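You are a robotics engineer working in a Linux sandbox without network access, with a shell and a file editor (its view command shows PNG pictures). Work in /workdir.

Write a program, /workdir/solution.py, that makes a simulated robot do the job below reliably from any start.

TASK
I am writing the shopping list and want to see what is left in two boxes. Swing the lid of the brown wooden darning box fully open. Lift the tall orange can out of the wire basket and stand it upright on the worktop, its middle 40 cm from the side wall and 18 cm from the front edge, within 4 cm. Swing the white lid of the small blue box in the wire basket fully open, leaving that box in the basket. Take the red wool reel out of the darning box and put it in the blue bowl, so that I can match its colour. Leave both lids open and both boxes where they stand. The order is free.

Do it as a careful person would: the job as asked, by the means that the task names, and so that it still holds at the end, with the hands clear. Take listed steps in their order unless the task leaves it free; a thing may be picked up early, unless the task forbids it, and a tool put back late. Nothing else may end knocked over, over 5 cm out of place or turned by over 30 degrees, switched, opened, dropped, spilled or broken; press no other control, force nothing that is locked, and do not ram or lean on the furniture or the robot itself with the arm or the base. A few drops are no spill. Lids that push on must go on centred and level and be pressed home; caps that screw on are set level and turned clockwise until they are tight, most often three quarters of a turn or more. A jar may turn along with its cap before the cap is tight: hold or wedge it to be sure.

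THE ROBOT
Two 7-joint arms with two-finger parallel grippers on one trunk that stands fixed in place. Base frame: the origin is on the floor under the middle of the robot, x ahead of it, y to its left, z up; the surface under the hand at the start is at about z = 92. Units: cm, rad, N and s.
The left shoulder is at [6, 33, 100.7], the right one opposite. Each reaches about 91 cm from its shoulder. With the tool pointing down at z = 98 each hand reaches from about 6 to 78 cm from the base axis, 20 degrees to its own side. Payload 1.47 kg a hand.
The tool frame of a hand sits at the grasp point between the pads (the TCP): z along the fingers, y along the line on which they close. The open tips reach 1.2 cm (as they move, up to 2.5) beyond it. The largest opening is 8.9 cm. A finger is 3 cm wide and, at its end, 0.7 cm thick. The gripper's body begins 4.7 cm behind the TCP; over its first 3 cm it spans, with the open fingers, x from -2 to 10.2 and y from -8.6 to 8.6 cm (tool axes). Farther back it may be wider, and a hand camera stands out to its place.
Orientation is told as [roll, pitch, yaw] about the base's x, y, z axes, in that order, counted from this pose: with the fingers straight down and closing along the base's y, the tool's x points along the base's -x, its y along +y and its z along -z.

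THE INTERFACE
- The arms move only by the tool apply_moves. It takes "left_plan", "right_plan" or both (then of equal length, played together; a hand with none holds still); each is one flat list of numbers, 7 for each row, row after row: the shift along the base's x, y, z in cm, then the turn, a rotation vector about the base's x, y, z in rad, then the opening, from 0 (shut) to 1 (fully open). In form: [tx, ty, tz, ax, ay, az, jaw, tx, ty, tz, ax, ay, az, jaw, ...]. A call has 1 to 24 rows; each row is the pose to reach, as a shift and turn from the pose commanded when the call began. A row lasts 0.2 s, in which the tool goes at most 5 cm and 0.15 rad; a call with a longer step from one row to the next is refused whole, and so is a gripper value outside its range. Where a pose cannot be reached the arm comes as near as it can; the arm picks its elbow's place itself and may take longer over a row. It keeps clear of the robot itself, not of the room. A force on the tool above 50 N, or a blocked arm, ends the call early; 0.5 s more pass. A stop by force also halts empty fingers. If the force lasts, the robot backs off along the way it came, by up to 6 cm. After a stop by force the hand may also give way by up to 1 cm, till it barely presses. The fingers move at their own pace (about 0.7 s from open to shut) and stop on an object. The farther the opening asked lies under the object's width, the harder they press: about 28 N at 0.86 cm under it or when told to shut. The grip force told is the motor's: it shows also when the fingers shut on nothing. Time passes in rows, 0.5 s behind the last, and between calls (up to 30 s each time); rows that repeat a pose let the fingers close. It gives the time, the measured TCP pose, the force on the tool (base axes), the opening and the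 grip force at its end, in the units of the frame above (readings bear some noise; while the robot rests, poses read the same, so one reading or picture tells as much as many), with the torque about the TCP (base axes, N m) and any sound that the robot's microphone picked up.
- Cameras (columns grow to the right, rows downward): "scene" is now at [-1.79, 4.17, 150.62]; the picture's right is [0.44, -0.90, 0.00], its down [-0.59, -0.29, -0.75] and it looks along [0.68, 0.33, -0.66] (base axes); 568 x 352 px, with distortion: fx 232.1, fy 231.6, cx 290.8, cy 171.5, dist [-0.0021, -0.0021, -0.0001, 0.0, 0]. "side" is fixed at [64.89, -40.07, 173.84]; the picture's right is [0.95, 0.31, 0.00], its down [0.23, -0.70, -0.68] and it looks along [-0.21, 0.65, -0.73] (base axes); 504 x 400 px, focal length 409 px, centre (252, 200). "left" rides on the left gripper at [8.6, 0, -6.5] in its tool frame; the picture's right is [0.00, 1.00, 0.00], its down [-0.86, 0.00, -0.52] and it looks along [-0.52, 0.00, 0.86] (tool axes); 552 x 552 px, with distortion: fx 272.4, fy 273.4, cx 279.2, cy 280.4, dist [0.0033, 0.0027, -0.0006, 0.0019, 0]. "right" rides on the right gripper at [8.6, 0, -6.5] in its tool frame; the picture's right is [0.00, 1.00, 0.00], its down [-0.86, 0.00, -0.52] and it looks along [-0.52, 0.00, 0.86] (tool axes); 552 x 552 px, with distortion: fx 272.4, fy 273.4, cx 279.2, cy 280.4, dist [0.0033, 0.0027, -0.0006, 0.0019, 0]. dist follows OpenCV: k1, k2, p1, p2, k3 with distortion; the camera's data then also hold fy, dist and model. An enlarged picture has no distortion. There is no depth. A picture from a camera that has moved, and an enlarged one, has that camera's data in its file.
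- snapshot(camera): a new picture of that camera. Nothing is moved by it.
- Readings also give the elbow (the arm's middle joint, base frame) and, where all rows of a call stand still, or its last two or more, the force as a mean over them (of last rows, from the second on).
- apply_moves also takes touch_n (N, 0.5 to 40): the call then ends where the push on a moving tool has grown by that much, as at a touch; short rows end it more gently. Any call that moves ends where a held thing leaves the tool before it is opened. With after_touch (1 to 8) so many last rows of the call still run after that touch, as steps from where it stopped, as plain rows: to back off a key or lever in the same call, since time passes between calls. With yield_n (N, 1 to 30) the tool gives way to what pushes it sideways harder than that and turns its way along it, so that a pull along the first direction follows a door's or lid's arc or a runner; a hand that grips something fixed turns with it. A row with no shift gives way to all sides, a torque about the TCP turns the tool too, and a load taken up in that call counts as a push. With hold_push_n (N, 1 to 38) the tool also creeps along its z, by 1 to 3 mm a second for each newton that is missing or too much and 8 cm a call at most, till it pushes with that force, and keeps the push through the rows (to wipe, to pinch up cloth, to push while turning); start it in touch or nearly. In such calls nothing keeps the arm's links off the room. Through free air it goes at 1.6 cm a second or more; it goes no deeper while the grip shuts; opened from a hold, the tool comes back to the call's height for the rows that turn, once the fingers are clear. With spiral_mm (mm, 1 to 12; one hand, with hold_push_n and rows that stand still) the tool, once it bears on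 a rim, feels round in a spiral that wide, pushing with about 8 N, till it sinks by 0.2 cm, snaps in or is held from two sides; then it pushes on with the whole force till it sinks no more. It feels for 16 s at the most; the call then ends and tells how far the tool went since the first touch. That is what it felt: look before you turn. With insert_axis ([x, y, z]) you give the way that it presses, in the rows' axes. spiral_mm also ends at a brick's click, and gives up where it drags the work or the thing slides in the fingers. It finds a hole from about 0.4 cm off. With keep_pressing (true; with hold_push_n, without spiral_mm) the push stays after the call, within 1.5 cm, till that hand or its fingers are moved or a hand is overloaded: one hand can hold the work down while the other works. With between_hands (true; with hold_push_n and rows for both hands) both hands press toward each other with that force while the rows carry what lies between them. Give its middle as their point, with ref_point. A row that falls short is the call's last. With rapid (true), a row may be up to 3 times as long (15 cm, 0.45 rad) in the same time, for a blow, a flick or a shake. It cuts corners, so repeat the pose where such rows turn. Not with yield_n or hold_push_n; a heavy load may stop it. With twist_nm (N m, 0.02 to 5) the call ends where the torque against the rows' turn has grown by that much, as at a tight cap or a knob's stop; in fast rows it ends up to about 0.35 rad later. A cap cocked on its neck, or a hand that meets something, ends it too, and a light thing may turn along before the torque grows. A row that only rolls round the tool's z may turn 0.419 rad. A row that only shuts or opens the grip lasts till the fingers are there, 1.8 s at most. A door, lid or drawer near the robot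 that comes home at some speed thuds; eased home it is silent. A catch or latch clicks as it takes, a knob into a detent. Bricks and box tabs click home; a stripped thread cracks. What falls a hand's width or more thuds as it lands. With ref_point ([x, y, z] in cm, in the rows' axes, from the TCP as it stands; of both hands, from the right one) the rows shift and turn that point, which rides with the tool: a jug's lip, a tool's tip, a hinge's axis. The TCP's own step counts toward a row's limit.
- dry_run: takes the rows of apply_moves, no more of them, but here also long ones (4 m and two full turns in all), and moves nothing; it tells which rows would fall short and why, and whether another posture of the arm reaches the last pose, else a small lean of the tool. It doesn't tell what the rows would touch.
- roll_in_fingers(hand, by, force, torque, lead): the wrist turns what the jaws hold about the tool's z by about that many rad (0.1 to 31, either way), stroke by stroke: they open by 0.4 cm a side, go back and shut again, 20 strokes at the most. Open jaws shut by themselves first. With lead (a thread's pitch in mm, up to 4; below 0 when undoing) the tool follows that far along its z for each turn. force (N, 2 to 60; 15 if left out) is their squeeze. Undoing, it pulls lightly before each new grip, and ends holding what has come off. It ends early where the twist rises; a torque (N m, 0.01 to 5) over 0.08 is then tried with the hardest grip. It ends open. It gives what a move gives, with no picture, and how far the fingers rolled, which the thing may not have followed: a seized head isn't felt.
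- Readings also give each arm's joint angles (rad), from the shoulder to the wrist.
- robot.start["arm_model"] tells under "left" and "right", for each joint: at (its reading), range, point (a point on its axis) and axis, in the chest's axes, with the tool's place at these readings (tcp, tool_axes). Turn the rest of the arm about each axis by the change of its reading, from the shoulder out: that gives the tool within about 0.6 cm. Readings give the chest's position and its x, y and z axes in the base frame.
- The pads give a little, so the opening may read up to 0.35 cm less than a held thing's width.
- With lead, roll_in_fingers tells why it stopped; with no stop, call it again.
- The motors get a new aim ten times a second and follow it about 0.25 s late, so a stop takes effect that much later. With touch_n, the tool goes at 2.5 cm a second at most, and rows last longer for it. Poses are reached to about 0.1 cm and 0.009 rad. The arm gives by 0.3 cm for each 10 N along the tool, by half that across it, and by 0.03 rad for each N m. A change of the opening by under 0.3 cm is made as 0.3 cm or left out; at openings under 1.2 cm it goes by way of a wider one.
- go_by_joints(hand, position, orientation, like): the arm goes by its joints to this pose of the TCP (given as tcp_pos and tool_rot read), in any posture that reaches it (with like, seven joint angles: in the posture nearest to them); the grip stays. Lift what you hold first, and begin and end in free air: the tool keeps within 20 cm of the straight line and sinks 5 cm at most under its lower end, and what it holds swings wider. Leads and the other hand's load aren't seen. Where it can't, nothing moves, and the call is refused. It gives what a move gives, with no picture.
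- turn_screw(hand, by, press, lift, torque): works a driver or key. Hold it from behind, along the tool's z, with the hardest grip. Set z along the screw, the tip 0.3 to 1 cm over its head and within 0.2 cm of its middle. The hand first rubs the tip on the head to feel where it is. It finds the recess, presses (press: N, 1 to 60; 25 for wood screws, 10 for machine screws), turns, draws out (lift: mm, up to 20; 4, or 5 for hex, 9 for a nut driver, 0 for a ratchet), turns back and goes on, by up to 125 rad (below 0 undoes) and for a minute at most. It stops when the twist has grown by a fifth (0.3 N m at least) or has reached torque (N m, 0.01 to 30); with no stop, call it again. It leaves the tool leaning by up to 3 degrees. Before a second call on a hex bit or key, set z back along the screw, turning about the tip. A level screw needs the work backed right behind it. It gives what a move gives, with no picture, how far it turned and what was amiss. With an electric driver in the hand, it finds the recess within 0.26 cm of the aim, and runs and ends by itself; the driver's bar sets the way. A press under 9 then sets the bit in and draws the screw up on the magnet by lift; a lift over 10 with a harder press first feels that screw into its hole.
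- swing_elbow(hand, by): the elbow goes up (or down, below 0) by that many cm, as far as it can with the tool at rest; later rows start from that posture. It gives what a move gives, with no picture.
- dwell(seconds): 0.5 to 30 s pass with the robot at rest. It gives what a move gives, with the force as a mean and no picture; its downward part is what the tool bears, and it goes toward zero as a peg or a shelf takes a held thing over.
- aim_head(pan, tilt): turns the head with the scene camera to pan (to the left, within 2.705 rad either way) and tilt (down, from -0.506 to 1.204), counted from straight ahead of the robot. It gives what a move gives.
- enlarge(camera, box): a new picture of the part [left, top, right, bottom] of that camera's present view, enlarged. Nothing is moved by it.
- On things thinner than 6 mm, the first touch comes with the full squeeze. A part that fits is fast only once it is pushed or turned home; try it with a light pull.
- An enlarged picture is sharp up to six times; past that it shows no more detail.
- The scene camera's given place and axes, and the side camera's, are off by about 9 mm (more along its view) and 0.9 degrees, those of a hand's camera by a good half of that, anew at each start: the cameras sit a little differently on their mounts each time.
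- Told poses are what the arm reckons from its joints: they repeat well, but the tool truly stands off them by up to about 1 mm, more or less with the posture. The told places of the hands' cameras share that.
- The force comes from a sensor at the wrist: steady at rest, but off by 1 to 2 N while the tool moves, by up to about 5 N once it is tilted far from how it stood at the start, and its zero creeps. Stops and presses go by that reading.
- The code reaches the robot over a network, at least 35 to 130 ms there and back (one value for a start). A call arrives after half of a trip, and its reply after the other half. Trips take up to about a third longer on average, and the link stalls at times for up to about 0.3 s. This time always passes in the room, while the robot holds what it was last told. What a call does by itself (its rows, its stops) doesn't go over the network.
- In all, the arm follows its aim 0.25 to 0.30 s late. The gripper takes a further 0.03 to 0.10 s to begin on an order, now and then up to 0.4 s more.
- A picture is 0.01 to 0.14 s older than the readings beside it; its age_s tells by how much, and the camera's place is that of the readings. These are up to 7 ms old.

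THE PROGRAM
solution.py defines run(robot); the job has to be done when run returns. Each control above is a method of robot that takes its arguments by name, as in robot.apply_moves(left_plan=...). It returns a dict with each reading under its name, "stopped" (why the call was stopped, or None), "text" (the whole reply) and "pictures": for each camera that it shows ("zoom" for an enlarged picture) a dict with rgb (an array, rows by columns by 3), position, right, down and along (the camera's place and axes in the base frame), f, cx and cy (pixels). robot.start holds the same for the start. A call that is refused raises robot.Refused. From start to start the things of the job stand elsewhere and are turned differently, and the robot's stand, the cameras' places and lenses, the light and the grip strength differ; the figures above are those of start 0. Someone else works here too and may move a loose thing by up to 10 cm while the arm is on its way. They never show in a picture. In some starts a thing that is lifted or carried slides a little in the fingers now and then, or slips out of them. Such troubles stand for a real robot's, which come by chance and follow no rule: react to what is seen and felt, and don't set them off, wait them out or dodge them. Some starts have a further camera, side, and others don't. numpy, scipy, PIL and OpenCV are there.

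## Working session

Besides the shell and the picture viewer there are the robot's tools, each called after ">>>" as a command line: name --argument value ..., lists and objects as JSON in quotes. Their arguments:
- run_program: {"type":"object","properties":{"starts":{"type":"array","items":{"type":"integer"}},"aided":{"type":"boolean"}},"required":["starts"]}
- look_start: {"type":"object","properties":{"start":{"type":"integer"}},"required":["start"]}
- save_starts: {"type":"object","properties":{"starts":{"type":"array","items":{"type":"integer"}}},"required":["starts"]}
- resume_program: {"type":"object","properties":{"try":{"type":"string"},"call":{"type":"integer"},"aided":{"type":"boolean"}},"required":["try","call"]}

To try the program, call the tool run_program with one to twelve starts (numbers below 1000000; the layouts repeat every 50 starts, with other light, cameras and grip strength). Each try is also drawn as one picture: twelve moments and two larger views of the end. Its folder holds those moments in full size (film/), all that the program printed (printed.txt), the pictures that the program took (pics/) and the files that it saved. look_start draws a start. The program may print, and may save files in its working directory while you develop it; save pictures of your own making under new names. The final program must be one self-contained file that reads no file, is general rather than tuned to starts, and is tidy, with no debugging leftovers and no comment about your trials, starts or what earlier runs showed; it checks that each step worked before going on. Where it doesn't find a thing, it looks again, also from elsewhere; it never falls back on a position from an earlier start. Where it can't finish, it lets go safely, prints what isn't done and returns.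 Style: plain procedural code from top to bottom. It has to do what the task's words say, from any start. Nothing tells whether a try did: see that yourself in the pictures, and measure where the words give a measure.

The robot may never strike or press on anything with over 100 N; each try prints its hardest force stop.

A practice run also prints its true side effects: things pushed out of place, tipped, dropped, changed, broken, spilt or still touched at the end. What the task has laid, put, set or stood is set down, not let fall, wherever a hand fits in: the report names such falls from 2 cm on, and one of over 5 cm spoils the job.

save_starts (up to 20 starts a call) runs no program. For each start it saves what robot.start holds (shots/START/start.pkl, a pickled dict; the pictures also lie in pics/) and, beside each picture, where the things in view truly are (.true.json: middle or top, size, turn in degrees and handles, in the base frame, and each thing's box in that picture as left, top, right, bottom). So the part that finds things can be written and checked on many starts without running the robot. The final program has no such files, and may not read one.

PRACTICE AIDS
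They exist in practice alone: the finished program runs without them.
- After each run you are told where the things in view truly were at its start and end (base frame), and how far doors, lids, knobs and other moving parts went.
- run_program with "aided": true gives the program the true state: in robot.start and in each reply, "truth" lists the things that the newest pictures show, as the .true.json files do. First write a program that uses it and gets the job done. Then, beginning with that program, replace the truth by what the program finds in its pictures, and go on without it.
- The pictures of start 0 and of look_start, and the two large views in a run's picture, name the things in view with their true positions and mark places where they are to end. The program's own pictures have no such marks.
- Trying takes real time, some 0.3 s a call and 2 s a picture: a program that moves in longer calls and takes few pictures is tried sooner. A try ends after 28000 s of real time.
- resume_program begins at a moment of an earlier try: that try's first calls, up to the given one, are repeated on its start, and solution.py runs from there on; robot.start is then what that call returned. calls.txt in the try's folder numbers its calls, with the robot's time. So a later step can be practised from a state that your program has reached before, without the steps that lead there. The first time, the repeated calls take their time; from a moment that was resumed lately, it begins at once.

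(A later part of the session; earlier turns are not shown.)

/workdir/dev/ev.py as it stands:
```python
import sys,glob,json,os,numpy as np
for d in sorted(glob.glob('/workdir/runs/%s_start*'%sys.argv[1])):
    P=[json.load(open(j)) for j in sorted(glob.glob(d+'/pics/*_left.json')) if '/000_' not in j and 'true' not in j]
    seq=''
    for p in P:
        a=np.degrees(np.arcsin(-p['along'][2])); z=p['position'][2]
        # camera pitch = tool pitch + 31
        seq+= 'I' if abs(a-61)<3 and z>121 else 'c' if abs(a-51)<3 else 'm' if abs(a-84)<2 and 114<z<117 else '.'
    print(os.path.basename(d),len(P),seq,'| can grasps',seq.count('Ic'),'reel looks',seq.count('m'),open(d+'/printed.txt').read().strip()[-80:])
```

>>> run_program --starts '[133,134,135,136,137,138,139,140,144,145,146,147]'

```text
start 133: the program ran to its end; ended at 165 s after 139 calls; force stops 0; side effects: none; picture: runs/027_start133/film.png
truly, at the start (base frame, cm): darning box lid middle [46.6, 0.2, 99.4], turned to -0.0 degrees (shut 0.0, open 105.0); deodorant can middle [74.6, 44.3, 102.5], turned -40.0 degrees; corner worktop top [45.0, 20.0, 92.0], turned -90.0 degrees; cotton bud box lid middle [67.1, 51.1, 99.9], turned to 24.3 degrees (shut 0.0, open 110.0); wool bowl top [61.0, 20.2, 92.5], turned -90.0 degrees; darning box middle [47.0, 0.2, 95.5], turned -90.0 degrees
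truly, at the end (base frame, cm): darning box lid middle [57.0, 0.1, 106.7], turned to 105.0 degrees (shut 0.0, open 105.0); deodorant can middle [39.9, 29.8, 102.1], turned -28.0 degrees; corner worktop top [45.0, 20.0, 92.0], turned -90.0 degrees; cotton bud box lid middle [73.7, 51.2, 101.6], turned to 110.0 degrees (shut 0.0, open 110.0); darning wool reel middle [60.9, 20.2, 93.3], turned -103.0 degrees; wool bowl top [61.0, 20.2, 92.5], turned -90.0 degrees; darning box middle [47.2, 0.2, 95.5], turned -90.0 degrees; deodorant can button middle [39.9, 29.8, 113.0], slid to -0.0 (shut 0.0, open 0.3); darning wool reel middle [44.1, 2.8, 93.3], turned 58.0 degrees; darning wool reel middle [44.0, -2.6, 93.3], turned -19.0 degrees; darning wool reel middle [50.4, 2.7, 93.3], turned -122.0 degrees; darning wool reel middle [50.4, -2.5, 93.3], turned -14.0 degrees; darning wool reel middle [43.9, 8.6, 93.3], turned -123.0 degrees; darning wool reel middle [50.4, 8.5, 93.3], turned -41.0 degrees; darning wool reel middle [50.3, -8.3, 93.3], turned -140.0 degrees; hand soap bottle pump middle [80.2, 2.3, 108.4], slid to -0.0 (shut 0.0, open 1.3)
truly, parts that move: darning box lid turns from 0 (shut) to 105 (open) degrees: -0 at the start, -0 to 105 on the way, 105 at the end; cotton bud box lid turns from 0 (shut) to 110 (open) degrees: 24.3 at the start, 24.3 to 110 on the way, 110 at the end; deodorant can button slides from 0 (shut) to 3 (open) mm: -0 at the start, -0 to -0 on the way, -0 at the end; air freshener can button slides from 0 (shut) to 3 (open) mm: -0 at the start, -0 to -0 on the way, -0 at the end; hand soap bottle pump slides from 0 (shut) to 13 (open) mm: -0 at the start, -0 to -0 on the way, -0 at the end; tap lever turns from 0 (shut) to 28 (open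) degrees: -0 at the start, -0 to -0 on the way, -0 at the end
Done.

start 134: the program ran to its end; ended at 191 s after 157 calls; force stops 0; side effects: none; picture: runs/027_start134/film.png
truly, at the start (base frame, cm): darning box lid middle [56.6, 5.1, 99.4], turned to -0.0 degrees (shut 0.0, open 105.0); deodorant can middle [84.6, 49.2, 102.5], turned -40.0 degrees; corner worktop top [55.0, 20.0, 92.0], turned -90.0 degrees; cotton bud box lid middle [77.1, 56.0, 99.9], turned to 24.3 degrees (shut 0.0, open 110.0); wool bowl top [71.0, 25.1, 92.5], turned -90.0 degrees; darning box middle [57.0, 5.1, 95.5], turned -90.0 degrees
truly, at the end (base frame, cm): darning box lid middle [67.0, 5.0, 106.7], turned to 105.0 degrees (shut 0.0, open 105.0); deodorant can middle [50.0, 29.6, 102.1], turned -24.0 degrees; corner worktop top [55.0, 20.0, 92.0], turned -90.0 degrees; cotton bud box lid middle [83.6, 56.1, 101.6], turned to 110.0 degrees (shut 0.0, open 110.0); darning wool reel middle [70.9, 25.1, 93.3], turned -104.0 degrees; wool bowl top [71.0, 25.1, 92.5], turned -90.0 degrees; deodorant can button middle [50.0, 29.6, 113.0], slid to -0.0 (shut 0.0, open 0.3); darning box middle [57.2, 5.1, 95.5], turned -91.0 degrees; darning wool reel middle [54.1, 7.7, 93.3], turned 57.0 degrees; darning wool reel middle [54.0, 2.3, 93.3], turned -20.0 degrees; darning wool reel middle [60.4, 7.7, 93.3], turned -122.0 degrees; darning wool reel middle [60.4, 2.5, 93.3], turned -14.0 degrees; darning wool reel middle [54.0, 13.5, 93.3], turned -124.0 degrees; darning wool reel middle [60.5, 13.4, 93.3], turned -41.0 degrees; darning wool reel middle [60.3, -3.4, 93.3], turned -141.0 degrees; hand soap bottle pump middle [90.2, 2.3, 108.4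], slid to -0.0 (shut 0.0, open 1.3)
truly, parts that move: darning box lid turns from 0 (shut) to 105 (open) degrees: -0 at the start, -0 to 105 on the way, 105 at the end; cotton bud box lid turns from 0 (shut) to 110 (open) degrees: 24.3 at the start, 24.2 to 110 on the way, 110 at the end; deodorant can button slides from 0 (shut) to 3 (open) mm: -0 at the start, -0 to -0 on the way, -0 at the end; hand soap bottle pump slides from 0 (shut) to 13 (open) mm: -0 at the start, -0 to -0 on the way, -0 at the end; air freshener can button slides from 0 (shut) to 3 (open) mm: -0 at the start, -0 to -0 on the way, -0 at the end
Done.

start 135: the program ran to its end; ended at 181 s after 150 calls; force stops 0; side effects: none; picture: runs/027_start135/film.png
truly, at the start (base frame, cm): darning box lid middle [45.4, 8.0, 99.4], turned to -0.0 degrees (shut 0.0, open 105.0); deodorant can middle [73.4, 52.1, 102.5], turned -40.0 degrees; corner worktop top [50.0, 20.0, 92.0], turned -90.0 degrees; cotton bud box lid middle [65.9, 58.9, 99.9], turned to 24.3 degrees (shut 0.0, open 110.0); wool bowl top [59.8, 28.0, 92.5], turned -90.0 degrees; darning box middle [45.8, 8.0, 95.5], turned -90.0 degrees; deodorant can button middle [73.4, 52.1, 113.4], slid to -0.0 (shut 0.0, open 0.3)
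truly, at the end (base frame, cm): darning box lid middle [55.8, 7.9, 106.7], turned to 105.0 degrees (shut 0.0, open 105.0); deodorant can middle [44.5, 30.1, 102.1], turned -28.0 degrees; corner worktop top [50.0, 20.0, 92.0], turned -90.0 degrees; cotton bud box lid middle [72.4, 59.0, 101.6], turned to 110.0 degrees (shut 0.0, open 110.0); darning wool reel middle [59.8, 28.0, 93.3], turned -103.0 degrees; wool bowl top [59.8, 28.0, 92.5], turned -90.0 degrees; deodorant can button middle [44.5, 30.1, 113.0], slid to -0.0 (shut 0.0, open 0.3); darning box middle [46.0, 8.0, 95.5], turned -90.0 degrees; darning wool reel middle [42.9, 10.6, 93.3], turned 58.0 degrees; darning wool reel middle [42.8, 5.2, 93.3], turned -19.0 degrees; darning wool reel middle [49.2, 10.5, 93.3], turned -122.0 degrees; darning wool reel middle [49.2, 5.3, 93.3], turned -14.0 degrees; darning wool reel middle [42.7, 16.4, 93.3], turned -123.0 degrees; darning wool reel middle [49.2, 16.3, 93.3], turned -41.0 degrees; darning wool reel middle [49.1, -0.5, 93.3], turned -140.0 degrees; wool bowl middle [59.8, 28.0, 94.0], turned -90.0 degrees
truly, parts that move: darning box lid turns from 0 (shut) to 105 (open) degrees: -0 at the start, -0 to 105 on the way, 105 at the end; cotton bud box lid turns from 0 (shut) to 110 (open) degrees: 24.3 at the start, 24.3 to 110 on the way, 110 at the end; deodorant can button slides from 0 (shut) to 3 (open) mm: -0 at the start, -0 to -0 on the way, -0 at the end; air freshener can button slides from 0 (shut) to 3 (open) mm: -0 at the start, -0 to -0 on the way, -0 at the end; hand soap bottle pump slides from 0 (shut) to 13 (open) mm: -0 at the start, -0 to -0 on the way, -0 at the end
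Done.

start 136: the program ran to its end; ended at 172 s after 139 calls; force stops 0; side effects: none; picture: runs/027_start136/film.png
truly, at the start (base frame, cm): darning box lid middle [42.6, 13.0, 99.4], turned to -0.0 degrees (shut 0.0, open 105.0); deodorant can middle [70.6, 57.1, 102.5], turned -40.0 degrees; corner worktop top [50.0, 25.0, 92.0], turned -90.0 degrees; cotton bud box lid middle [63.1, 63.9, 99.9], turned to 24.3 degrees (shut 0.0, open 110.0); wool bowl top [57.0, 33.0, 92.5], turned -90.0 degrees; darning box middle [43.0, 13.0, 95.5], turned -90.0 degrees; deodorant can button middle [70.6, 57.1, 113.4], slid to -0.0 (shut 0.0, open 0.3); wool bowl middle [57.0, 33.0, 94.0], turned -90.0 degrees; cotton bud box middle [62.4, 63.9, 94.8], turned -89.0 degrees
truly, at the end (base frame, cm): darning box lid middle [52.9, 13.0, 106.7], turned to 105.0 degrees (shut 0.0, open 105.0); deodorant can middle [44.7, 34.7, 102.1], turned -19.0 degrees; corner worktop top [50.0, 25.0, 92.0], turned -90.0 degrees; cotton bud box lid middle [69.7, 64.0, 101.6], turned to 110.0 degrees (shut 0.0, open 110.0); darning wool reel middle [56.9, 33.0, 93.3], turned -103.0 degrees; wool bowl top [57.0, 33.0, 92.5], turned -90.0 degrees; deodorant can button middle [44.7, 34.7, 113.0], slid to -0.0 (shut 0.0, open 0.3); darning box middle [43.1, 13.0, 95.5], turned -90.0 degrees; darning wool reel middle [40.0, 15.6, 93.3], turned 58.0 degrees; darning wool reel middle [40.0, 10.2, 93.3], turned -19.0 degrees; darning wool reel middle [46.3, 15.6, 93.3], turned -122.0 degrees; darning wool reel middle [46.3, 10.4, 93.3], turned -14.0 degrees; darning wool reel middle [39.8, 21.4, 93.3], turned -123.0 degrees; darning wool reel middle [46.2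, 4.5, 93.3], turned -140.0 degrees; darning wool reel middle [46.4, 21.3, 93.3], turned -41.0 degrees; wool bowl middle [57.0, 33.0, 94.0], turned -90.0 degrees
truly, parts that move: darning box lid turns from 0 (shut) to 105 (open) degrees: -0 at the start, -0 to 105 on the way, 105 at the end; cotton bud box lid turns from 0 (shut) to 110 (open) degrees: 24.3 at the start, 24.3 to 110 on the way, 110 at the end; deodorant can button slides from 0 (shut) to 3 (open) mm: -0 at the start, -0 to -0 on the way, -0 at the end; air freshener can button slides from 0 (shut) to 3 (open) mm: -0 at the start, -0 to -0 on the way, -0 at the end; hand soap bottle pump slides from 0 (shut) to 13 (open) mm: -0 at the start, -0 to -0 on the way, -0 at the end
Done.

start 137: the program ran to its end; ended at 248 s after 197 calls; force stops 0; side effects: none; picture: runs/027_start137/film.png
truly, at the start (base frame, cm): darning box lid middle [51.6, 4.5, 99.4], turned to -0.0 degrees (shut 0.0, open 105.0); deodorant can middle [79.6, 48.6, 102.5], turned -40.0 degrees; corner worktop top [50.0, 20.0, 92.0], turned -90.0 degrees; cotton bud box lid middle [72.1, 55.4, 99.9], turned to 24.3 degrees (shut 0.0, open 110.0); wool bowl top [66.0, 24.5, 92.5], turned -90.0 degrees; darning box middle [52.0, 4.5, 95.5], turned -90.0 degrees
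truly, at the end (base frame, cm): darning box lid middle [62.0, 4.5, 106.7], turned to 105.0 degrees (shut 0.0, open 105.0); deodorant can middle [44.5, 29.8, 102.1], turned -18.0 degrees; corner worktop top [50.0, 20.0, 92.0], turned -90.0 degrees; cotton bud box lid middle [78.6, 55.5, 101.6], turned to 110.0 degrees (shut 0.0, open 110.0); darning wool reel middle [65.9, 24.4, 93.3], turned -109.0 degrees; wool bowl top [66.0, 24.5, 92.5], turned -90.0 degrees; deodorant can button middle [44.5, 29.8, 113.0], slid to -0.0 (shut 0.0, open 0.3); darning box middle [52.2, 4.5, 95.5], turned -90.0 degrees; darning wool reel middle [49.1, 7.1, 93.3], turned 58.0 degrees; darning wool reel middle [49.0, 1.6, 93.3], turned -19.0 degrees; darning wool reel middle [55.3, 7.1, 93.3], turned -122.0 degrees; darning wool reel middle [55.4, 1.9, 93.3], turned -14.0 degrees; darning wool reel middle [48.9, 12.9, 93.3], turned -123.0 degrees; darning wool reel middle [55.3, -4.0, 93.3], turned -140.0 degrees; darning wool reel middle [55.4, 12.8, 93.3], turned -41.0 degrees; hand soap bottle pump middle [85.2, 2.3, 108.4], slid to -0.0 (shut 0.0, open 1.3)
truly, parts that move: darning box lid turns from 0 (shut) to 105 (open) degrees: -0 at the start, -0 to 105 on the way, 105 at the end; cotton bud box lid turns from 0 (shut) to 110 (open) degrees: 24.3 at the start, 24.3 to 110 on the way, 110 at the end; deodorant can button slides from 0 (shut) to 3 (open) mm: -0 at the start, -0 to -0 on the way, -0 at the end; hand soap bottle pump slides from 0 (shut) to 13 (open) mm: -0 at the start, -0 to -0 on the way, -0 at the end; air freshener can button slides from 0 (shut) to 3 (open) mm: -0 at the start, -0 to -0 on the way, -0 at the end
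Done.

start 138: the program ran to its end; ended at 167 s after 140 calls; force stops 0; side effects: none; picture: runs/027_start138/film.png
truly, at the start (base frame, cm): darning box lid middle [51.6, -1.5, 99.4], turned to -0.0 degrees (shut 0.0, open 105.0); deodorant can middle [79.6, 42.6, 102.5], turned -40.0 degrees; corner worktop top [50.0, 20.0, 92.0], turned -90.0 degrees; cotton bud box lid middle [72.1, 49.4, 99.9], turned to 24.3 degrees (shut 0.0, open 110.0); wool bowl top [66.0, 18.5, 92.5], turned -90.0 degrees; darning box middle [52.0, -1.5, 95.5], turned -90.0 degrees
truly, at the end (base frame, cm): darning box lid middle [62.0, -1.5, 106.7], turned to 105.0 degrees (shut 0.0, open 105.0); deodorant can middle [44.4, 30.0, 102.1], turned -28.0 degrees; corner worktop top [50.0, 20.0, 92.0], turned -90.0 degrees; cotton bud box lid middle [78.6, 49.6, 101.6], turned to 110.0 degrees (shut 0.0, open 110.0); darning wool reel middle [65.9, 18.6, 93.3], turned -104.0 degrees; wool bowl top [66.0, 18.5, 92.5], turned -90.0 degrees; darning box middle [52.2, -1.5, 95.5], turned -90.0 degrees; darning wool reel middle [49.1, 1.1, 93.3], turned 58.0 degrees; darning wool reel middle [49.0, -4.4, 93.3], turned -19.0 degrees; darning wool reel middle [55.4, 1.0, 93.3], turned -122.0 degrees; darning wool reel middle [55.4, -4.1, 93.3], turned -14.0 degrees; darning wool reel middle [48.9, 6.8, 93.3], turned -123.0 degrees; darning wool reel middle [55.4, 6.8, 93.3], turned -41.0 degrees; darning wool reel middle [55.3, -10.0, 93.3], turned -140.0 degrees; deodorant can button middle [44.4, 30.0, 113.0], slid to -0.0 (shut 0.0, open 0.3); hand soap bottle pump middle [85.2, 2.3, 108.4], slid to -0.0 (shut 0.0, open 1.3)
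truly, parts that move: darning box lid turns from 0 (shut) to 105 (open) degrees: -0 at the start, -0 to 105 on the way, 105 at the end; cotton bud box lid turns from 0 (shut) to 110 (open) degrees: 24.3 at the start, 24.3 to 110 on the way, 110 at the end; deodorant can button slides from 0 (shut) to 3 (open) mm: -0 at the start, -0 to -0 on the way, -0 at the end; hand soap bottle pump slides from 0 (shut) to 13 (open) mm: -0 at the start, -0 to -0 on the way, -0 at the end; tap lever turns from 0 (shut) to 28 (open) degrees: -0 at the start, -0 to -0 on the way, -0 at the end; tap spout turns from 0 (shut) to -70 (open) degrees: 0 at the start, 0 to 0 on the way, 0 at the end; air freshener can button slides from 0 (shut) to 3 (open) mm: -0 at the start, -0 to -0 on the way, -0 at the end
Done.

start 139: the program ran to its end; ended at 182 s after 139 calls; force stops 0; side effects: none; picture: runs/027_start139/film.png
truly, at the start (base frame, cm): darning box lid middle [46.6, 3.5, 99.4], turned to -0.0 degrees (shut 0.0, open 105.0); deodorant can middle [74.6, 47.6, 102.5], turned -40.0 degrees; corner worktop top [45.0, 25.0, 92.0], turned -90.0 degrees; cotton bud box lid middle [67.1, 54.4, 99.9], turned to 24.3 degrees (shut 0.0, open 110.0); wool bowl top [61.0, 23.5, 92.5], turned -90.0 degrees; darning box middle [47.0, 3.5, 95.5], turned -90.0 degrees
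truly, at the end (base frame, cm): darning box lid middle [56.9, 3.5, 106.7], turned to 105.0 degrees (shut 0.0, open 105.0); deodorant can middle [39.7, 34.7, 102.1], turned -28.0 degrees; corner worktop top [45.0, 25.0, 92.0], turned -90.0 degrees; cotton bud box lid middle [73.5, 54.5, 101.6], turned to 110.0 degrees (shut 0.0, open 110.0); darning wool reel middle [61.0, 23.7, 93.3], turned -104.0 degrees; wool bowl top [61.0, 23.5, 92.5], turned -90.0 degrees; darning box middle [47.1, 3.5, 95.5], turned -90.0 degrees; darning wool reel middle [44.0, 6.1, 93.3], turned 58.0 degrees; darning wool reel middle [44.0, 0.7, 93.3], turned -19.0 degrees; darning wool reel middle [50.3, 6.1, 93.3], turned -122.0 degrees; darning wool reel middle [50.4, 0.9, 93.3], turned -14.0 degrees; darning wool reel middle [43.8, 11.9, 93.3], turned -123.0 degrees; deodorant can button middle [39.7, 34.7, 113.0], slid to -0.0 (shut 0.0, open 0.3); darning wool reel middle [50.4, 11.8, 93.3], turned -41.0 degrees; darning wool reel middle [50.2, -5.0, 93.3], turned -140.0 degrees; hand soap bottle pump middle [80.2, 7.3, 108.4], slid to -0.0 (shut 0.0, open 1.3)
truly, parts that move: darning box lid turns from 0 (shut) to 105 (open) degrees: -0 at the start, -0 to 105 on the way, 105 at the end; cotton bud box lid turns from 0 (shut) to 110 (open) degrees: 24.3 at the start, 24.3 to 110 on the way, 110 at the end; deodorant can button slides from 0 (shut) to 3 (open) mm: -0 at the start, -0 to -0 on the way, -0 at the end; air freshener can button slides from 0 (shut) to 3 (open) mm: -0 at the start, -0 to -0 on the way, -0 at the end; hand soap bottle pump slides from 0 (shut) to 13 (open) mm: -0 at the start, -0 to -0 on the way, -0 at the end; tap lever turns from 0 (shut) to 28 (open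) degrees: -0 at the start, -0 to -0 on the way, -0 at the end; tap spout turns from 0 (shut) to -70 (open) degrees: 0 at the start, 0 to 0 on the way, 0 at the end
Done.

start 140: the program ran to its end; ended at 166 s after 139 calls; force stops 0; side effects: none; picture: runs/027_start140/film.png
truly, at the start (base frame, cm): darning box lid middle [51.6, 4.4, 99.4], turned to -0.0 degrees (shut 0.0, open 105.0); deodorant can middle [79.6, 48.5, 102.5], turned -40.0 degrees; corner worktop top [50.0, 25.0, 92.0], turned -90.0 degrees; cotton bud box lid middle [72.1, 55.3, 99.9], turned to 24.3 degrees (shut 0.0, open 110.0); wool bowl top [66.0, 24.4, 92.5], turned -90.0 degrees; darning box middle [52.0, 4.4, 95.5], turned -90.0 degrees
truly, at the end (base frame, cm): darning box lid middle [62.0, 4.4, 106.7], turned to 105.0 degrees (shut 0.0, open 105.0); deodorant can middle [44.6, 34.9, 102.1], turned -28.0 degrees; corner worktop top [50.0, 25.0, 92.0], turned -90.0 degrees; cotton bud box lid middle [78.7, 55.4, 101.6], turned to 110.0 degrees (shut 0.0, open 110.0); darning wool reel middle [66.0, 24.6, 93.3], turned -103.0 degrees; wool bowl top [66.0, 24.4, 92.5], turned -90.0 degrees; darning box middle [52.2, 4.4, 95.5], turned -90.0 degrees; darning wool reel middle [49.1, 7.0, 93.3], turned 58.0 degrees; darning wool reel middle [49.0, 1.6, 93.3], turned -19.0 degrees; darning wool reel middle [55.3, 7.0, 93.3], turned -122.0 degrees; darning wool reel middle [55.4, 1.8, 93.3], turned -14.0 degrees; deodorant can button middle [44.6, 34.9, 113.0], slid to -0.0 (shut 0.0, open 0.3); darning wool reel middle [48.9, 12.8, 93.3], turned -123.0 degrees; darning wool reel middle [55.4, 12.7, 93.3], turned -41.0 degrees; darning wool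 reel middle [55.3, -4.1, 93.3], turned -140.0 degrees; hand soap bottle pump middle [85.2, 7.3, 108.4], slid to -0.0 (shut 0.0, open 1.3)
truly, parts that move: darning box lid turns from 0 (shut) to 105 (open) degrees: -0 at the start, -0 to 105 on the way, 105 at the end; cotton bud box lid turns from 0 (shut) to 110 (open) degrees: 24.3 at the start, 24.3 to 110 on the way, 110 at the end; deodorant can button slides from 0 (shut) to 3 (open) mm: -0 at the start, -0 to -0 on the way, -0 at the end; hand soap bottle pump slides from 0 (shut) to 13 (open) mm: -0 at the start, -0 to -0 on the way, -0 at the end; tap lever turns from 0 (shut) to 28 (open) degrees: -0 at the start, -0 to -0 on the way, -0 at the end; tap spout turns from 0 (shut) to -70 (open) degrees: 0 at the start, 0 to 0 on the way, 0 at the end; air freshener can button slides from 0 (shut) to 3 (open) mm: -0 at the start, -0 to -0 on the way, -0 at the end
Done.

start 144: the program ran to its end; ended at 184 s after 148 calls; force stops 0; side effects: none; picture: runs/027_start144/film.png
truly, at the start (base frame, cm): darning box lid middle [44.8, 8.0, 99.4], turned to -0.0 degrees (shut 0.0, open 105.0); deodorant can middle [72.8, 52.1, 102.5], turned -40.0 degrees; corner worktop top [50.0, 20.0, 92.0], turned -90.0 degrees; cotton bud box lid middle [65.3, 58.9, 99.9], turned to 24.3 degrees (shut 0.0, open 110.0); wool bowl top [59.2, 28.0, 92.5], turned -90.0 degrees; darning box middle [45.2, 8.0, 95.5], turned -90.0 degrees; wool bowl middle [59.2, 28.0, 94.0], turned -90.0 degrees
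truly, at the end (base frame, cm): darning box lid middle [55.1, 8.0, 106.7], turned to 105.0 degrees (shut 0.0, open 105.0); deodorant can middle [45.1, 29.8, 102.1], turned -27.0 degrees; corner worktop top [50.0, 20.0, 92.0], turned -90.0 degrees; cotton bud box lid middle [71.9, 59.0, 101.6], turned to 110.0 degrees (shut 0.0, open 110.0); darning wool reel middle [59.1, 28.0, 93.3], turned -104.0 degrees; wool bowl top [59.2, 28.0, 92.5], turned -90.0 degrees; deodorant can button middle [45.1, 29.8, 113.0], slid to -0.0 (shut 0.0, open 0.3); darning box middle [45.4, 8.0, 95.5], turned -90.0 degrees; darning wool reel middle [42.2, 10.6, 93.3], turned 58.0 degrees; darning wool reel middle [42.2, 5.2, 93.3], turned -19.0 degrees; darning wool reel middle [48.5, 10.6, 93.3], turned -122.0 degrees; darning wool reel middle [48.6, 5.4, 93.3], turned -14.0 degrees; darning wool reel middle [42.1, 16.4, 93.3], turned -123.0 degrees; darning wool reel middle [48.5, -0.5, 93.3], turned -140.0 degrees; darning wool reel middle [48.6, 16.4, 93.3], turned -41.0 degrees; wool bowl middle [59.2, 28.0, 94.0], turned -90.0 degrees
truly, parts that move: darning box lid turns from 0 (shut) to 105 (open) degrees: -0 at the start, -0 to 105 on the way, 105 at the end; cotton bud box lid turns from 0 (shut) to 110 (open) degrees: 24.3 at the start, 24.3 to 110 on the way, 110 at the end; deodorant can button slides from 0 (shut) to 3 (open) mm: -0 at the start, -0 to -0 on the way, -0 at the end; air freshener can button slides from 0 (shut) to 3 (open) mm: -0 at the start, -0 to -0 on the way, -0 at the end; hand soap bottle pump slides from 0 (shut) to 13 (open) mm: -0 at the start, -0 to -0 on the way, -0 at the end
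Done.

start 145: the program ran to its end; ended at 191 s after 148 calls; force stops 0; side effects: none; picture: runs/027_start145/film.png
truly, at the start (base frame, cm): darning box lid middle [39.2, 8.0, 99.4], turned to -0.0 degrees (shut 0.0, open 105.0); deodorant can middle [67.2, 52.1, 102.5], turned -40.0 degrees; corner worktop top [45.0, 20.0, 92.0], turned -90.0 degrees; cotton bud box lid middle [59.7, 58.9, 99.9], turned to 24.3 degrees (shut 0.0, open 110.0); wool bowl top [53.6, 28.0, 92.5], turned -90.0 degrees; darning box middle [39.6, 8.0, 95.5], turned -90.0 degrees
truly, at the end (base frame, cm): darning box lid middle [49.5, 8.0, 106.7], turned to 105.0 degrees (shut 0.0, open 105.0); deodorant can middle [39.8, 29.9, 102.1], turned -27.0 degrees; corner worktop top [45.0, 20.0, 92.0], turned -90.0 degrees; cotton bud box lid middle [66.2, 59.1, 101.6], turned to 110.0 degrees (shut 0.0, open 110.0); darning wool reel middle [53.6, 28.2, 93.3], turned -104.0 degrees; wool bowl top [53.6, 28.0, 92.5], turned -90.0 degrees; deodorant can button middle [39.8, 29.9, 113.0], slid to -0.0 (shut 0.0, open 0.3); darning box middle [39.7, 8.0, 95.5], turned -90.0 degrees; darning wool reel middle [36.6, 10.6, 93.3], turned 58.0 degrees; darning wool reel middle [36.6, 5.2, 93.3], turned -19.0 degrees; darning wool reel middle [42.9, 10.6, 93.3], turned -122.0 degrees; darning wool reel middle [43.0, 5.4, 93.3], turned -14.0 degrees; darning wool reel middle [36.4, 16.4, 93.3], turned -123.0 degrees; darning wool reel middle [43.0, 16.3, 93.3], turned -41.0 degrees; darning wool reel middle [42.8, -0.5, 93.3], turned -140.0 degrees; wool bowl middle [53.6, 28.0, 94.0], turned -90.0 degrees
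truly, parts that move: darning box lid turns from 0 (shut) to 105 (open) degrees: -0 at the start, -0 to 105 on the way, 105 at the end; cotton bud box lid turns from 0 (shut) to 110 (open) degrees: 24.3 at the start, 24.3 to 110 on the way, 110 at the end; deodorant can button slides from 0 (shut) to 3 (open) mm: -0 at the start, -0 to -0 on the way, -0 at the end; air freshener can button slides from 0 (shut) to 3 (open) mm: -0 at the start, -0 to -0 on the way, -0 at the end; hand soap bottle pump slides from 0 (shut) to 13 (open) mm: -0 at the start, -0 to -0 on the way, -0 at the end
Done.

start 146: the program ran to its end; ended at 184 s after 150 calls; force stops 0; side effects: none; picture: runs/027_start146/film.png
truly, at the start (base frame, cm): darning box lid middle [56.6, 7.8, 99.4], turned to -0.0 degrees (shut 0.0, open 105.0); deodorant can middle [84.6, 51.9, 102.5], turned -40.0 degrees; corner worktop top [55.0, 25.0, 92.0], turned -90.0 degrees; cotton bud box lid middle [77.1, 58.7, 99.9], turned to 24.3 degrees (shut 0.0, open 110.0); wool bowl top [71.0, 27.8, 92.5], turned -90.0 degrees; darning box middle [57.0, 7.8, 95.5], turned -90.0 degrees
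truly, at the end (base frame, cm): darning box lid middle [66.9, 7.8, 106.7], turned to 105.0 degrees (shut 0.0, open 105.0); deodorant can middle [49.9, 34.8, 102.1], turned -28.0 degrees; corner worktop top [55.0, 25.0, 92.0], turned -90.0 degrees; cotton bud box lid middle [83.5, 58.9, 101.6], turned to 110.0 degrees (shut 0.0, open 110.0); darning wool reel middle [70.8, 28.3, 93.3], turned -103.0 degrees; wool bowl top [71.0, 27.8, 92.5], turned -90.0 degrees; deodorant can button middle [49.9, 34.8, 113.0], slid to -0.0 (shut 0.0, open 0.3); darning box middle [57.1, 7.8, 95.5], turned -90.0 degrees; darning wool reel middle [54.0, 10.4, 93.3], turned 58.0 degrees; darning wool reel middle [53.9, 5.2, 93.3], turned -19.0 degrees; darning wool reel middle [60.3, 10.4, 93.3], turned -122.0 degrees; darning wool reel middle [60.4, 5.2, 93.3], turned -14.0 degrees; darning wool reel middle [53.8, 16.2, 93.3], turned -123.0 degrees; darning wool reel middle [60.3, 16.1, 93.3], turned -41.0 degrees; darning wool reel middle [60.3, -0.7, 93.3], turned -140.0 degrees; hand soap bottle pump middle [90.2, 7.3, 108.4], slid to -0.0 (shut 0.0, open 1.3)
truly, parts that move: darning box lid turns from 0 (shut) to 105 (open) degrees: -0 at the start, -0 to 105 on the way, 105 at the end; cotton bud box lid turns from 0 (shut) to 110 (open) degrees: 24.3 at the start, 24.3 to 110 on the way, 110 at the end; hand soap bottle pump slides from 0 (shut) to 13 (open) mm: -0 at the start, -0 to -0 on the way, -0 at the end; deodorant can button slides from 0 (shut) to 3 (open) mm: -0 at the start, -0 to -0 on the way, -0 at the end; tap lever turns from 0 (shut) to 28 (open) degrees: -0 at the start, -0 to -0 on the way, -0 at the end; air freshener can button slides from 0 (shut)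 to 3 (open) mm: -0 at the start, -0 to -0 on the way, -0 at the end
Done.

start 147: the program ran to its end; ended at 180 s after 143 calls; force stops 0; side effects: none; picture: runs/027_start147/film.png
truly, at the start (base frame, cm): darning box lid middle [47.0, 13.0, 99.4], turned to -0.0 degrees (shut 0.0, open 105.0); deodorant can middle [75.0, 57.1, 102.5], turned -40.0 degrees; cotton bud box lid middle [67.5, 63.9, 99.9], turned to 24.3 degrees (shut 0.0, open 110.0); wool bowl top [61.4, 33.0, 92.5], turned -90.0 degrees; darning box middle [47.4, 13.0, 95.5], turned -90.0 degrees
truly, at the end (base frame, cm): darning box lid middle [57.3, 12.9, 106.7], turned to 105.0 degrees (shut 0.0, open 105.0); deodorant can middle [44.8, 34.7, 102.1], turned -21.0 degrees; corner worktop top [50.0, 25.0, 92.0], turned -90.0 degrees; cotton bud box lid middle [74.1, 64.0, 101.6], turned to 110.0 degrees (shut 0.0, open 110.0); darning wool reel middle [61.5, 33.0, 93.3], turned -103.0 degrees; wool bowl top [61.4, 33.0, 92.5], turned -90.0 degrees; deodorant can button middle [44.8, 34.7, 113.0], slid to -0.0 (shut 0.0, open 0.3); darning box middle [47.6, 13.0, 95.5], turned -90.0 degrees; darning wool reel middle [44.4, 15.6, 93.3], turned 58.0 degrees; darning wool reel middle [44.4, 10.2, 93.3], turned -19.0 degrees; darning wool reel middle [50.7, 15.5, 93.3], turned -122.0 degrees; darning wool reel middle [50.8, 10.4, 93.3], turned -14.0 degrees; darning wool reel middle [44.3, 21.4, 93.3], turned -123.0 degrees; darning wool reel middle [50.8, 21.3, 93.3], turned -41.0 degrees; darning wool reel middle [50.7, 4.5, 93.3], turned -140.0 degrees; wool bowl middle [61.4, 33.0, 94.0], turned -90.0 degrees
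truly, parts that move: darning box lid turns from 0 (shut) to 105 (open) degrees: -0 at the start, -0 to 105 on the way, 105 at the end; cotton bud box lid turns from 0 (shut) to 110 (open) degrees: 24.3 at the start, 24.3 to 110 on the way, 110 at the end; deodorant can button slides from 0 (shut) to 3 (open) mm: -0 at the start, -0 to -0 on the way, -0 at the end; hand soap bottle pump slides from 0 (shut) to 13 (open) mm: -0 at the start, -0 to -0 on the way, -0 at the end; air freshener can button slides from 0 (shut) to 3 (open) mm: -0 at the start, -0 to -0 on the way, -0 at the end
Done.
```

```bash
cd /workdir && md5sum solution.py dev/main.py && wc -l solution.py && python dev/ev.py 027; ls
```

```text
bc52e22f89c142fc3544d0a5e1847bcb  solution.py
bc52e22f89c142fc3544d0a5e1847bcb  dev/main.py
1081 solution.py
027_start133 44 I........mm....IccccccccccccccccccccccccI... | can grasps 1 reel looks 2 Done.
027_start134 49 I........mm....IccIccccccccccccccccccccccccccI... | can grasps 2 reel looks 2 Done.
027_start135 46 I........mmm....IcccccccccccccccccccccccccI... | can grasps 1 reel looks 3 Done.
027_start136 44 I........mm....IccccccccccccccccccccccccI... | can grasps 1 reel looks 2 Done.
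027_start137 59 I........mm....IccccccccIccIccIccIcccccccccccccccccccccI... | can grasps 5 reel looks 2 Done.
027_start138 44 I........mm....IccccccccccccccccccccccccI... | can grasps 1 reel looks 2 Done.
027_start139 44 I........mm....IccccccccccccccccccccccccI... | can grasps 1 reel looks 2 Done.
027_start140 44 I........mm....IccccccccccccccccccccccccI... | can grasps 1 reel looks 2 Done.
027_start144 45 I........mmm....IccccccccccccccccccccccccI... | can grasps 1 reel looks 3 Done.
027_start145 45 I........mmm....IccccccccccccccccccccccccI... | can grasps 1 reel looks 3 Done.
027_start146 46 I........mmm....IcccccccccccccccccccccccccI... | can grasps 1 reel looks 3 Done.
027_start147 46 I........mm....IccccccccccccccccccccccccccI... | can grasps 1 reel looks 2 Done.
__pycache__
dev
pics
runs
shots
solution.py
start0
```

```bash
cd /workdir && ls runs/027_start137 && cat runs/027_start137/printed.txt && cat runs/027_start137/calls.txt | cut -c1-220 | sed -n 60,200p
```

```text
calls.txt
film
film.png
pics
printed.txt
solution.py
Done.
60 92.2 s go_by_joints
61 93.6 s apply_moves
62 93.8 s snapshot
63 95.6 s go_by_joints
64 95.7 s snapshot
65 97.5 s apply_moves
66 97.7 s snapshot
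67 99.5 s apply_moves
68 101.2 s apply_moves
69 102.7 s apply_moves
70 102.8 s snapshot
71 104.0 s apply_moves
72 104.1 s snapshot
73 105.3 s apply_moves
74 105.4 s snapshot
75 106.6 s apply_moves
76 106.8 s snapshot
77 108.0 s apply_moves
78 108.1 s snapshot
79 109.3 s apply_moves
80 109.4 s snapshot
81 110.8 s apply_moves
82 110.9 s snapshot
83 114.3 s apply_moves
84 115.8 s apply_moves
85 117.3 s apply_moves
86 118.9 s apply_moves
87 120.4 s go_by_joints
88 121.9 s apply_moves
89 122.0 s snapshot
90 123.8 s apply_moves
91 123.9 s snapshot
92 125.8 s apply_moves
93 127.4 s apply_moves
94 128.4 s apply_moves
95 128.6 s snapshot
96 130.9 s apply_moves
97 132.4 s apply_moves
98 133.9 s apply_moves
99 135.5 s apply_moves
100 136.9 s apply_moves
101 138.4 s apply_moves
102 138.5 s snapshot
103 140.3 s apply_moves
104 140.4 s snapshot
105 142.2 s apply_moves
106 143.9 s apply_moves
107 145.0 s apply_moves
108 145.1 s snapshot
109 147.4 s apply_moves
110 148.9 s apply_moves
111 150.6 s apply_moves
112 152.4 s apply_moves
113 153.8 s apply_moves
114 155.3 s apply_moves
115 155.4 s snapshot
116 157.2 s apply_moves
117 157.3 s snapshot
118 159.2 s apply_moves
119 160.8 s apply_moves
120 162.4 s apply_moves
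121 162.5 s snapshot
122 163.8 s apply_moves
123 165.3 s apply_moves
124 166.8 s apply_moves
125 168.3 s apply_moves
126 169.7 s apply_moves
127 171.2 s apply_moves
128 171.3 s snapshot
129 173.1 s apply_moves
130 173.2 s snapshot
131 175.2 s apply_moves
132 176.8 s apply_moves
133 178.3 s apply_moves
134 178.4 s snapshot
135 179.6 s apply_moves
136 179.8 s snapshot
137 180.9 s apply_moves
138 181.0 s snapshot
139 182.2 s apply_moves
140 182.4 s snapshot
141 183.6 s apply_moves
142 183.7 s snapshot
143 184.9 s apply_moves
144 185.0 s snapshot
145 186.2 s apply_moves
146 186.3 s snapshot
147 187.5 s apply_moves
148 187.6 s snapshot
149 188.8 s apply_moves
150 188.9 s snapshot
151 190.1 s apply_moves
152 190.4 s snapshot
153 191.6 s apply_moves
154 191.7 s snapshot
155 192.9 s apply_moves
156 193.0 s snapshot
157 194.2 s apply_moves
158 194.3 s snapshot
159 195.7 s apply_moves
160 195.9 s snapshot
161 197.1 s apply_moves
162 197.2 s snapshot
163 198.4 s apply_moves
164 198.5 s snapshot
165 199.7 s apply_moves
166 199.8 s snapshot
167 201.1 s apply_moves
168 201.2 s snapshot
169 202.4 s apply_moves
170 202.5 s snapshot
171 203.7 s apply_moves
172 203.8 s snapshot
173 206.1 s apply_moves
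174 207.5 s apply_moves
175 209.0 s apply_moves
176 210.5 s apply_moves
177 211.7 s apply_moves
178 213.2 s apply_moves
179 213.3 s snapshot
180 214.7 s apply_moves
181 218.3 s go_by_joints
182 219.8 s apply_moves
183 219.9 s snapshot
184 223.8 s go_by_joints
185 225.4 s apply_moves
186 226.9 s apply_moves
187 228.2 s apply_moves
188 233.3 s apply_moves
189 235.3 s apply_moves
190 237.9 s go_by_joints
191 239.6 s apply_moves
192 239.7 s snapshot
193 242.1 s apply_moves
194 244.4 s go_by_joints
195 245.5 s apply_moves
196 245.6 s snapshot
197 247.7 s apply_moves
```

```bash
cd /workdir && grep -n "^def " solution.py; cat dev/ev.py
```

```text
26:def grid(*axes):
30:def ring(radius, z, count=24):
35:def rounded_square(half, z):
40:def about_z(angle):
45:def about_y(angle):
50:def heading(yaw):
54:def at(place, z):
58:def apart(one, other):
62:def to_base(points, place):
66:def to_thing(points, place):
70:def aim(fingers, camera_side):
78:def pitched(yaw, pitch):
139:def tip_reach(opening):
146:def pose(hand='left'):
151:def turn_between(one, other):
155:def move(robot, poses, step=3.0, hand='left', **options):
175:def go(robot, poses, step=3.0):
180:def shift(robot, by, step=3.0, **options):
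185:def grip(robot, opening):
191:def holding():
195:def arm_chain(angles):
207:def posture(place, turn):
224:def travel(robot, place, turn):
242:def rise(robot, height=123.0):
248:def set_down(robot, depth, opening):
254:def withdraw(robot):
265:def snapshot(robot):
269:def straighten(picture):
279:def mounted(place, axes, pinhole, offset):
285:def project(view, points):
290:def sample(image, pixels):
297:def calibrate(pictures):
327:def ramp(values, low, high):
331:def develop(picture):
343:def look(robot):
347:def look_closer(robot, view, points):
358:def match(view, bodies, band):
385:def refine(view, shape, guess, steps, bands):
395:def search(view, shape, guesses, steps, bands=(1.0, 0.4, 0.12)):
402:def spots(near, spacing, reach=12.0):
412:def box_bodies(box, place):
422:def find_box(view, box, near):
440:def find_bowl(view, near):
446:def in_basket(scene, spot, margin=0.0):
450:def ground(scene, spot):
454:def find_can(view, scene, near):
467:def find_goal(view):
491:def find(view, scene, name, near=None):
504:def seek(robot, scene, name):
516:def where(robot, scene, name):
522:def can_yaw(scene, spot):
532:def viewpoint(scene, name):
544:def inspect(robot, scene, name):
563:def survey(robot):
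589:def fork_pose(box, place, pitch, angle, reach, above):
596:def swing_lid(robot, box, place):
619:def open_lid(robot, scene, name):
630:def open_darning_box(robot, scene):
634:def open_blue_box(robot, scene):
644:def find_reels(view, guesses, floor, needed):
658:def in_darning_box(scene, points):
662:def reels_in_box(view, scene):
668:def redness(view, reel, neighbours):
684:def shows_red(view, reel):
691:def rate_reels(robot, scene, farther):
709:def choose_reel(robot, scene):
720:def grasp_clearances(scene, reel, neighbours, axis=UP):
745:def plan_grasp(scene, reel, neighbours, axis=UP):
755:def roomier_spot(scene, reel, neighbours):
766:def slide_reel(robot, reel, spot, turn):
780:def measure_reel(robot, scene, reel):
804:def make_room(robot, scene, reel):
822:def take_reel(robot, scene, reel, axis):
846:def carry_reel(robot, held, foot, turn, step=3.0):
854:def put_reel_down(robot, held, foot, turn):
859:def lift_reel(robot, scene, held, check_colour):
874:def reel_to_bowl(robot, scene, held):
900:def reel_is_in_bowl(robot, scene):
906:def find_lost_reel(robot, scene, near):
940:def move_red_reel(robot, scene):
966:def measure_slide(robot):
979:def take_can(robot, scene):
993:def can_route(scene):
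1018:def carry_can(robot, scene):
1037:def stand_can(robot, scene):
1057:def run(robot):
import sys,glob,json,os,numpy as np
for d in sorted(glob.glob('/workdir/runs/%s_start*'%sys.argv[1])):
    P=[json.load(open(j)) for j in sorted(glob.glob(d+'/pics/*_left.json')) if '/000_' not in j and 'true' not in j]
    seq=''
    for p in P:
        a=np.degrees(np.arcsin(-p['along'][2])); z=p['position'][2]
        # camera pitch = tool pitch + 31
        seq+= 'I' if abs(a-61)<3 and z>121 else 'c' if abs(a-51)<3 else 'm' if abs(a-84)<2 and 114<z<117 else '.'
    print(os.path.basename(d),len(P),seq,'| can grasps',seq.count('Ic'),'reel looks',seq.count('m'),open(d+'/printed.txt').read().strip()[-80:])
```

```bash
cd /workdir && sed -n 955,1081p solution.py
```

```text
            continue
        if reel_is_in_bowl(robot, scene):
            return
        lost = find_lost_reel(robot, scene, let_go_at) or find_lost_reel(robot, scene, scene['bowl'][:2] - (12, 0))
        if lost and apart(lost[0], scene['bowl']) < 4.5:
            return
    raise Trouble('the reel does not get into the bowl')


# ---------------------------------------------------------------- the can

def measure_slide(robot):
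    """How far the can has slid in the fingers (ahead, to the left, down), by its button; None if it isn't seen."""
    view, (tcp, turn) = look(robot), pose()
    axes = about_z(np.arctan2(turn[1, 2], turn[0, 2])) * (1, 1, -1)

    def shape(slide):
        return [(CAN_BUTTON + tcp + axes @ (slide + (0.2, 0, CAN_GRIP)), 'dark')]

    guesses = grid(np.arange(-1.75, 2.3, 0.25), [0], np.arange(-1, 6.5, 0.25))
    score, slide = search(view, shape, guesses, [1, 0.5, 1], (0.2, 0.1))
    return slide if score > 0.45 else None


def take_can(robot, scene):
    """Closes the fingers on the can from the side; False if it has been moved or the grip has missed."""
    expected = scene['can']
    yaw = can_yaw(scene, expected)
    turn, height = pitched(yaw, CAN_PITCH), ground(scene, expected) + CAN_GRIP
    go(robot, [(at(expected, height + 0.5) - 7.5 * heading(yaw), turn)])
    sure, spot = find(look(robot), scene, 'can', expected)
    if sure < 1 or apart(spot, expected) > 1.5:
        return False
    go(robot, [(at(expected, height) - 0.2 * heading(yaw), turn)], step=1.5)
    grip(robot, 0)
    return abs(NOW['left_opening'] - 2 * CAN_RADIUS) < 0.5


def can_route(scene):
    """Short steps for the can's foot: over the basket's rim, then low along the worktop to the goal."""
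    start, goal, box = scene['can'], scene['goal'], scene['blue box']
    corners = [at(start, 0)]
    if in_basket(scene, start, CAN_RADIUS):
        corners.append(to_base((to_thing(corners[0], box)[0], -BASKET_REACH[1] - CAN_RADIUS - 1.2, 0), box))
    if corners[-1][0] > goal[0] + 5:
        corners.append(to_base((to_thing(at(goal, 0), box)[0], to_thing(corners[-1], box)[1], 0), box))
    corners.append(at(goal, 0))

    def height(spot):
        near_bowl = 'bowl' in scene and apart(spot, scene['bowl']) < BOWL_RADIUS + CAN_RADIUS + 1
        return BASKET_RIM + 1.2 if near_bowl or in_basket(scene, spot, CAN_RADIUS + 1) else WORKTOP + 1.5

    route = [at(start, ground(scene, start))]
    for one, other in zip(corners, corners[1:]):
        length = 2.0 if in_basket(scene, one) else 2.6
        for spot in np.linspace(one, other, int(apart(one, other) / length) + 2)[1:]:
            level = max(height(route[-1]), height(spot))
            if level != route[-1][2]:
                route.append(at(route[-1], level))
            route.append(at(spot, level))
    return route[1:]


def carry_can(robot, scene):
    """Carries the can along its route and watches it in the fingers. After a slide it stops where the
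    can may be set down; over the basket's rim or the bowl it makes up for the slide and goes on."""
    start, slide = scene['can'], np.zeros(3)
    for foot in can_route(scene):
        scene['can'], yaw = foot[:2], can_yaw(scene, foot)
        tcp = foot + (CAN_GRIP + slide[2]) * UP - (0.2 + slide[0]) * heading(yaw)
        if not move(robot, [(tcp, pitched(yaw, CAN_PITCH))], step=1.5) or not holding():
            return
        seen = measure_slide(robot)
        if seen is None or seen[2] > slide[2] + 2.2:
            return
        if np.linalg.norm(seen) > 0.9:
            if foot[2] < BASKET_RIM or apart(foot, start) < 0.1:
                return
            shift(robot, max(seen[2] - slide[2], 0) * UP, step=1.5)
            slide = seen


def stand_can(robot, scene):
    where(robot, scene, 'goal')
    where(robot, scene, 'blue box')
    for tries in range(9):
        inspect(robot, scene, 'can')
        if apart(scene['can'], scene['goal']) < 2.0:
            return
        if tries == 8:
            break
        if take_can(robot, scene):
            carry_can(robot, scene)
        if holding():
            set_down(robot, 7, 6.0)
        grip(robot, 7.5)
        shift(robot, -8 * pose()[1][:, 2], step=2)
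    raise Trouble('the can does not get to its place')


# ---------------------------------------------------------------- the job

def run(robot):
    """Does the steps in turn; the last one makes sure that the first lid has stayed open."""
    steps = [('the darning box is not fully open', open_darning_box),
             ('the red reel is not in the bowl', move_red_reel),
             ('the orange can is not at its place', stand_can),
             ('the blue box is not fully open', open_blue_box),
             ('the darning box is not fully open', open_darning_box)]
    try:
        scene = survey(robot)
    except (Trouble, robot.Refused) as why:
        print('Not done: all of the job:', why)
        return
    undone = {}
    for lack, step in steps:
        try:
            step(robot, scene)
            undone.pop(lack, None)
        except (Trouble, robot.Refused) as why:
            undone[lack] = why
            withdraw(robot)
    rise(robot, 126)
    for lack, why in undone.items():
        print(f'Not done: {lack}: {why}')
    if not undone:
        print('Done.')
```

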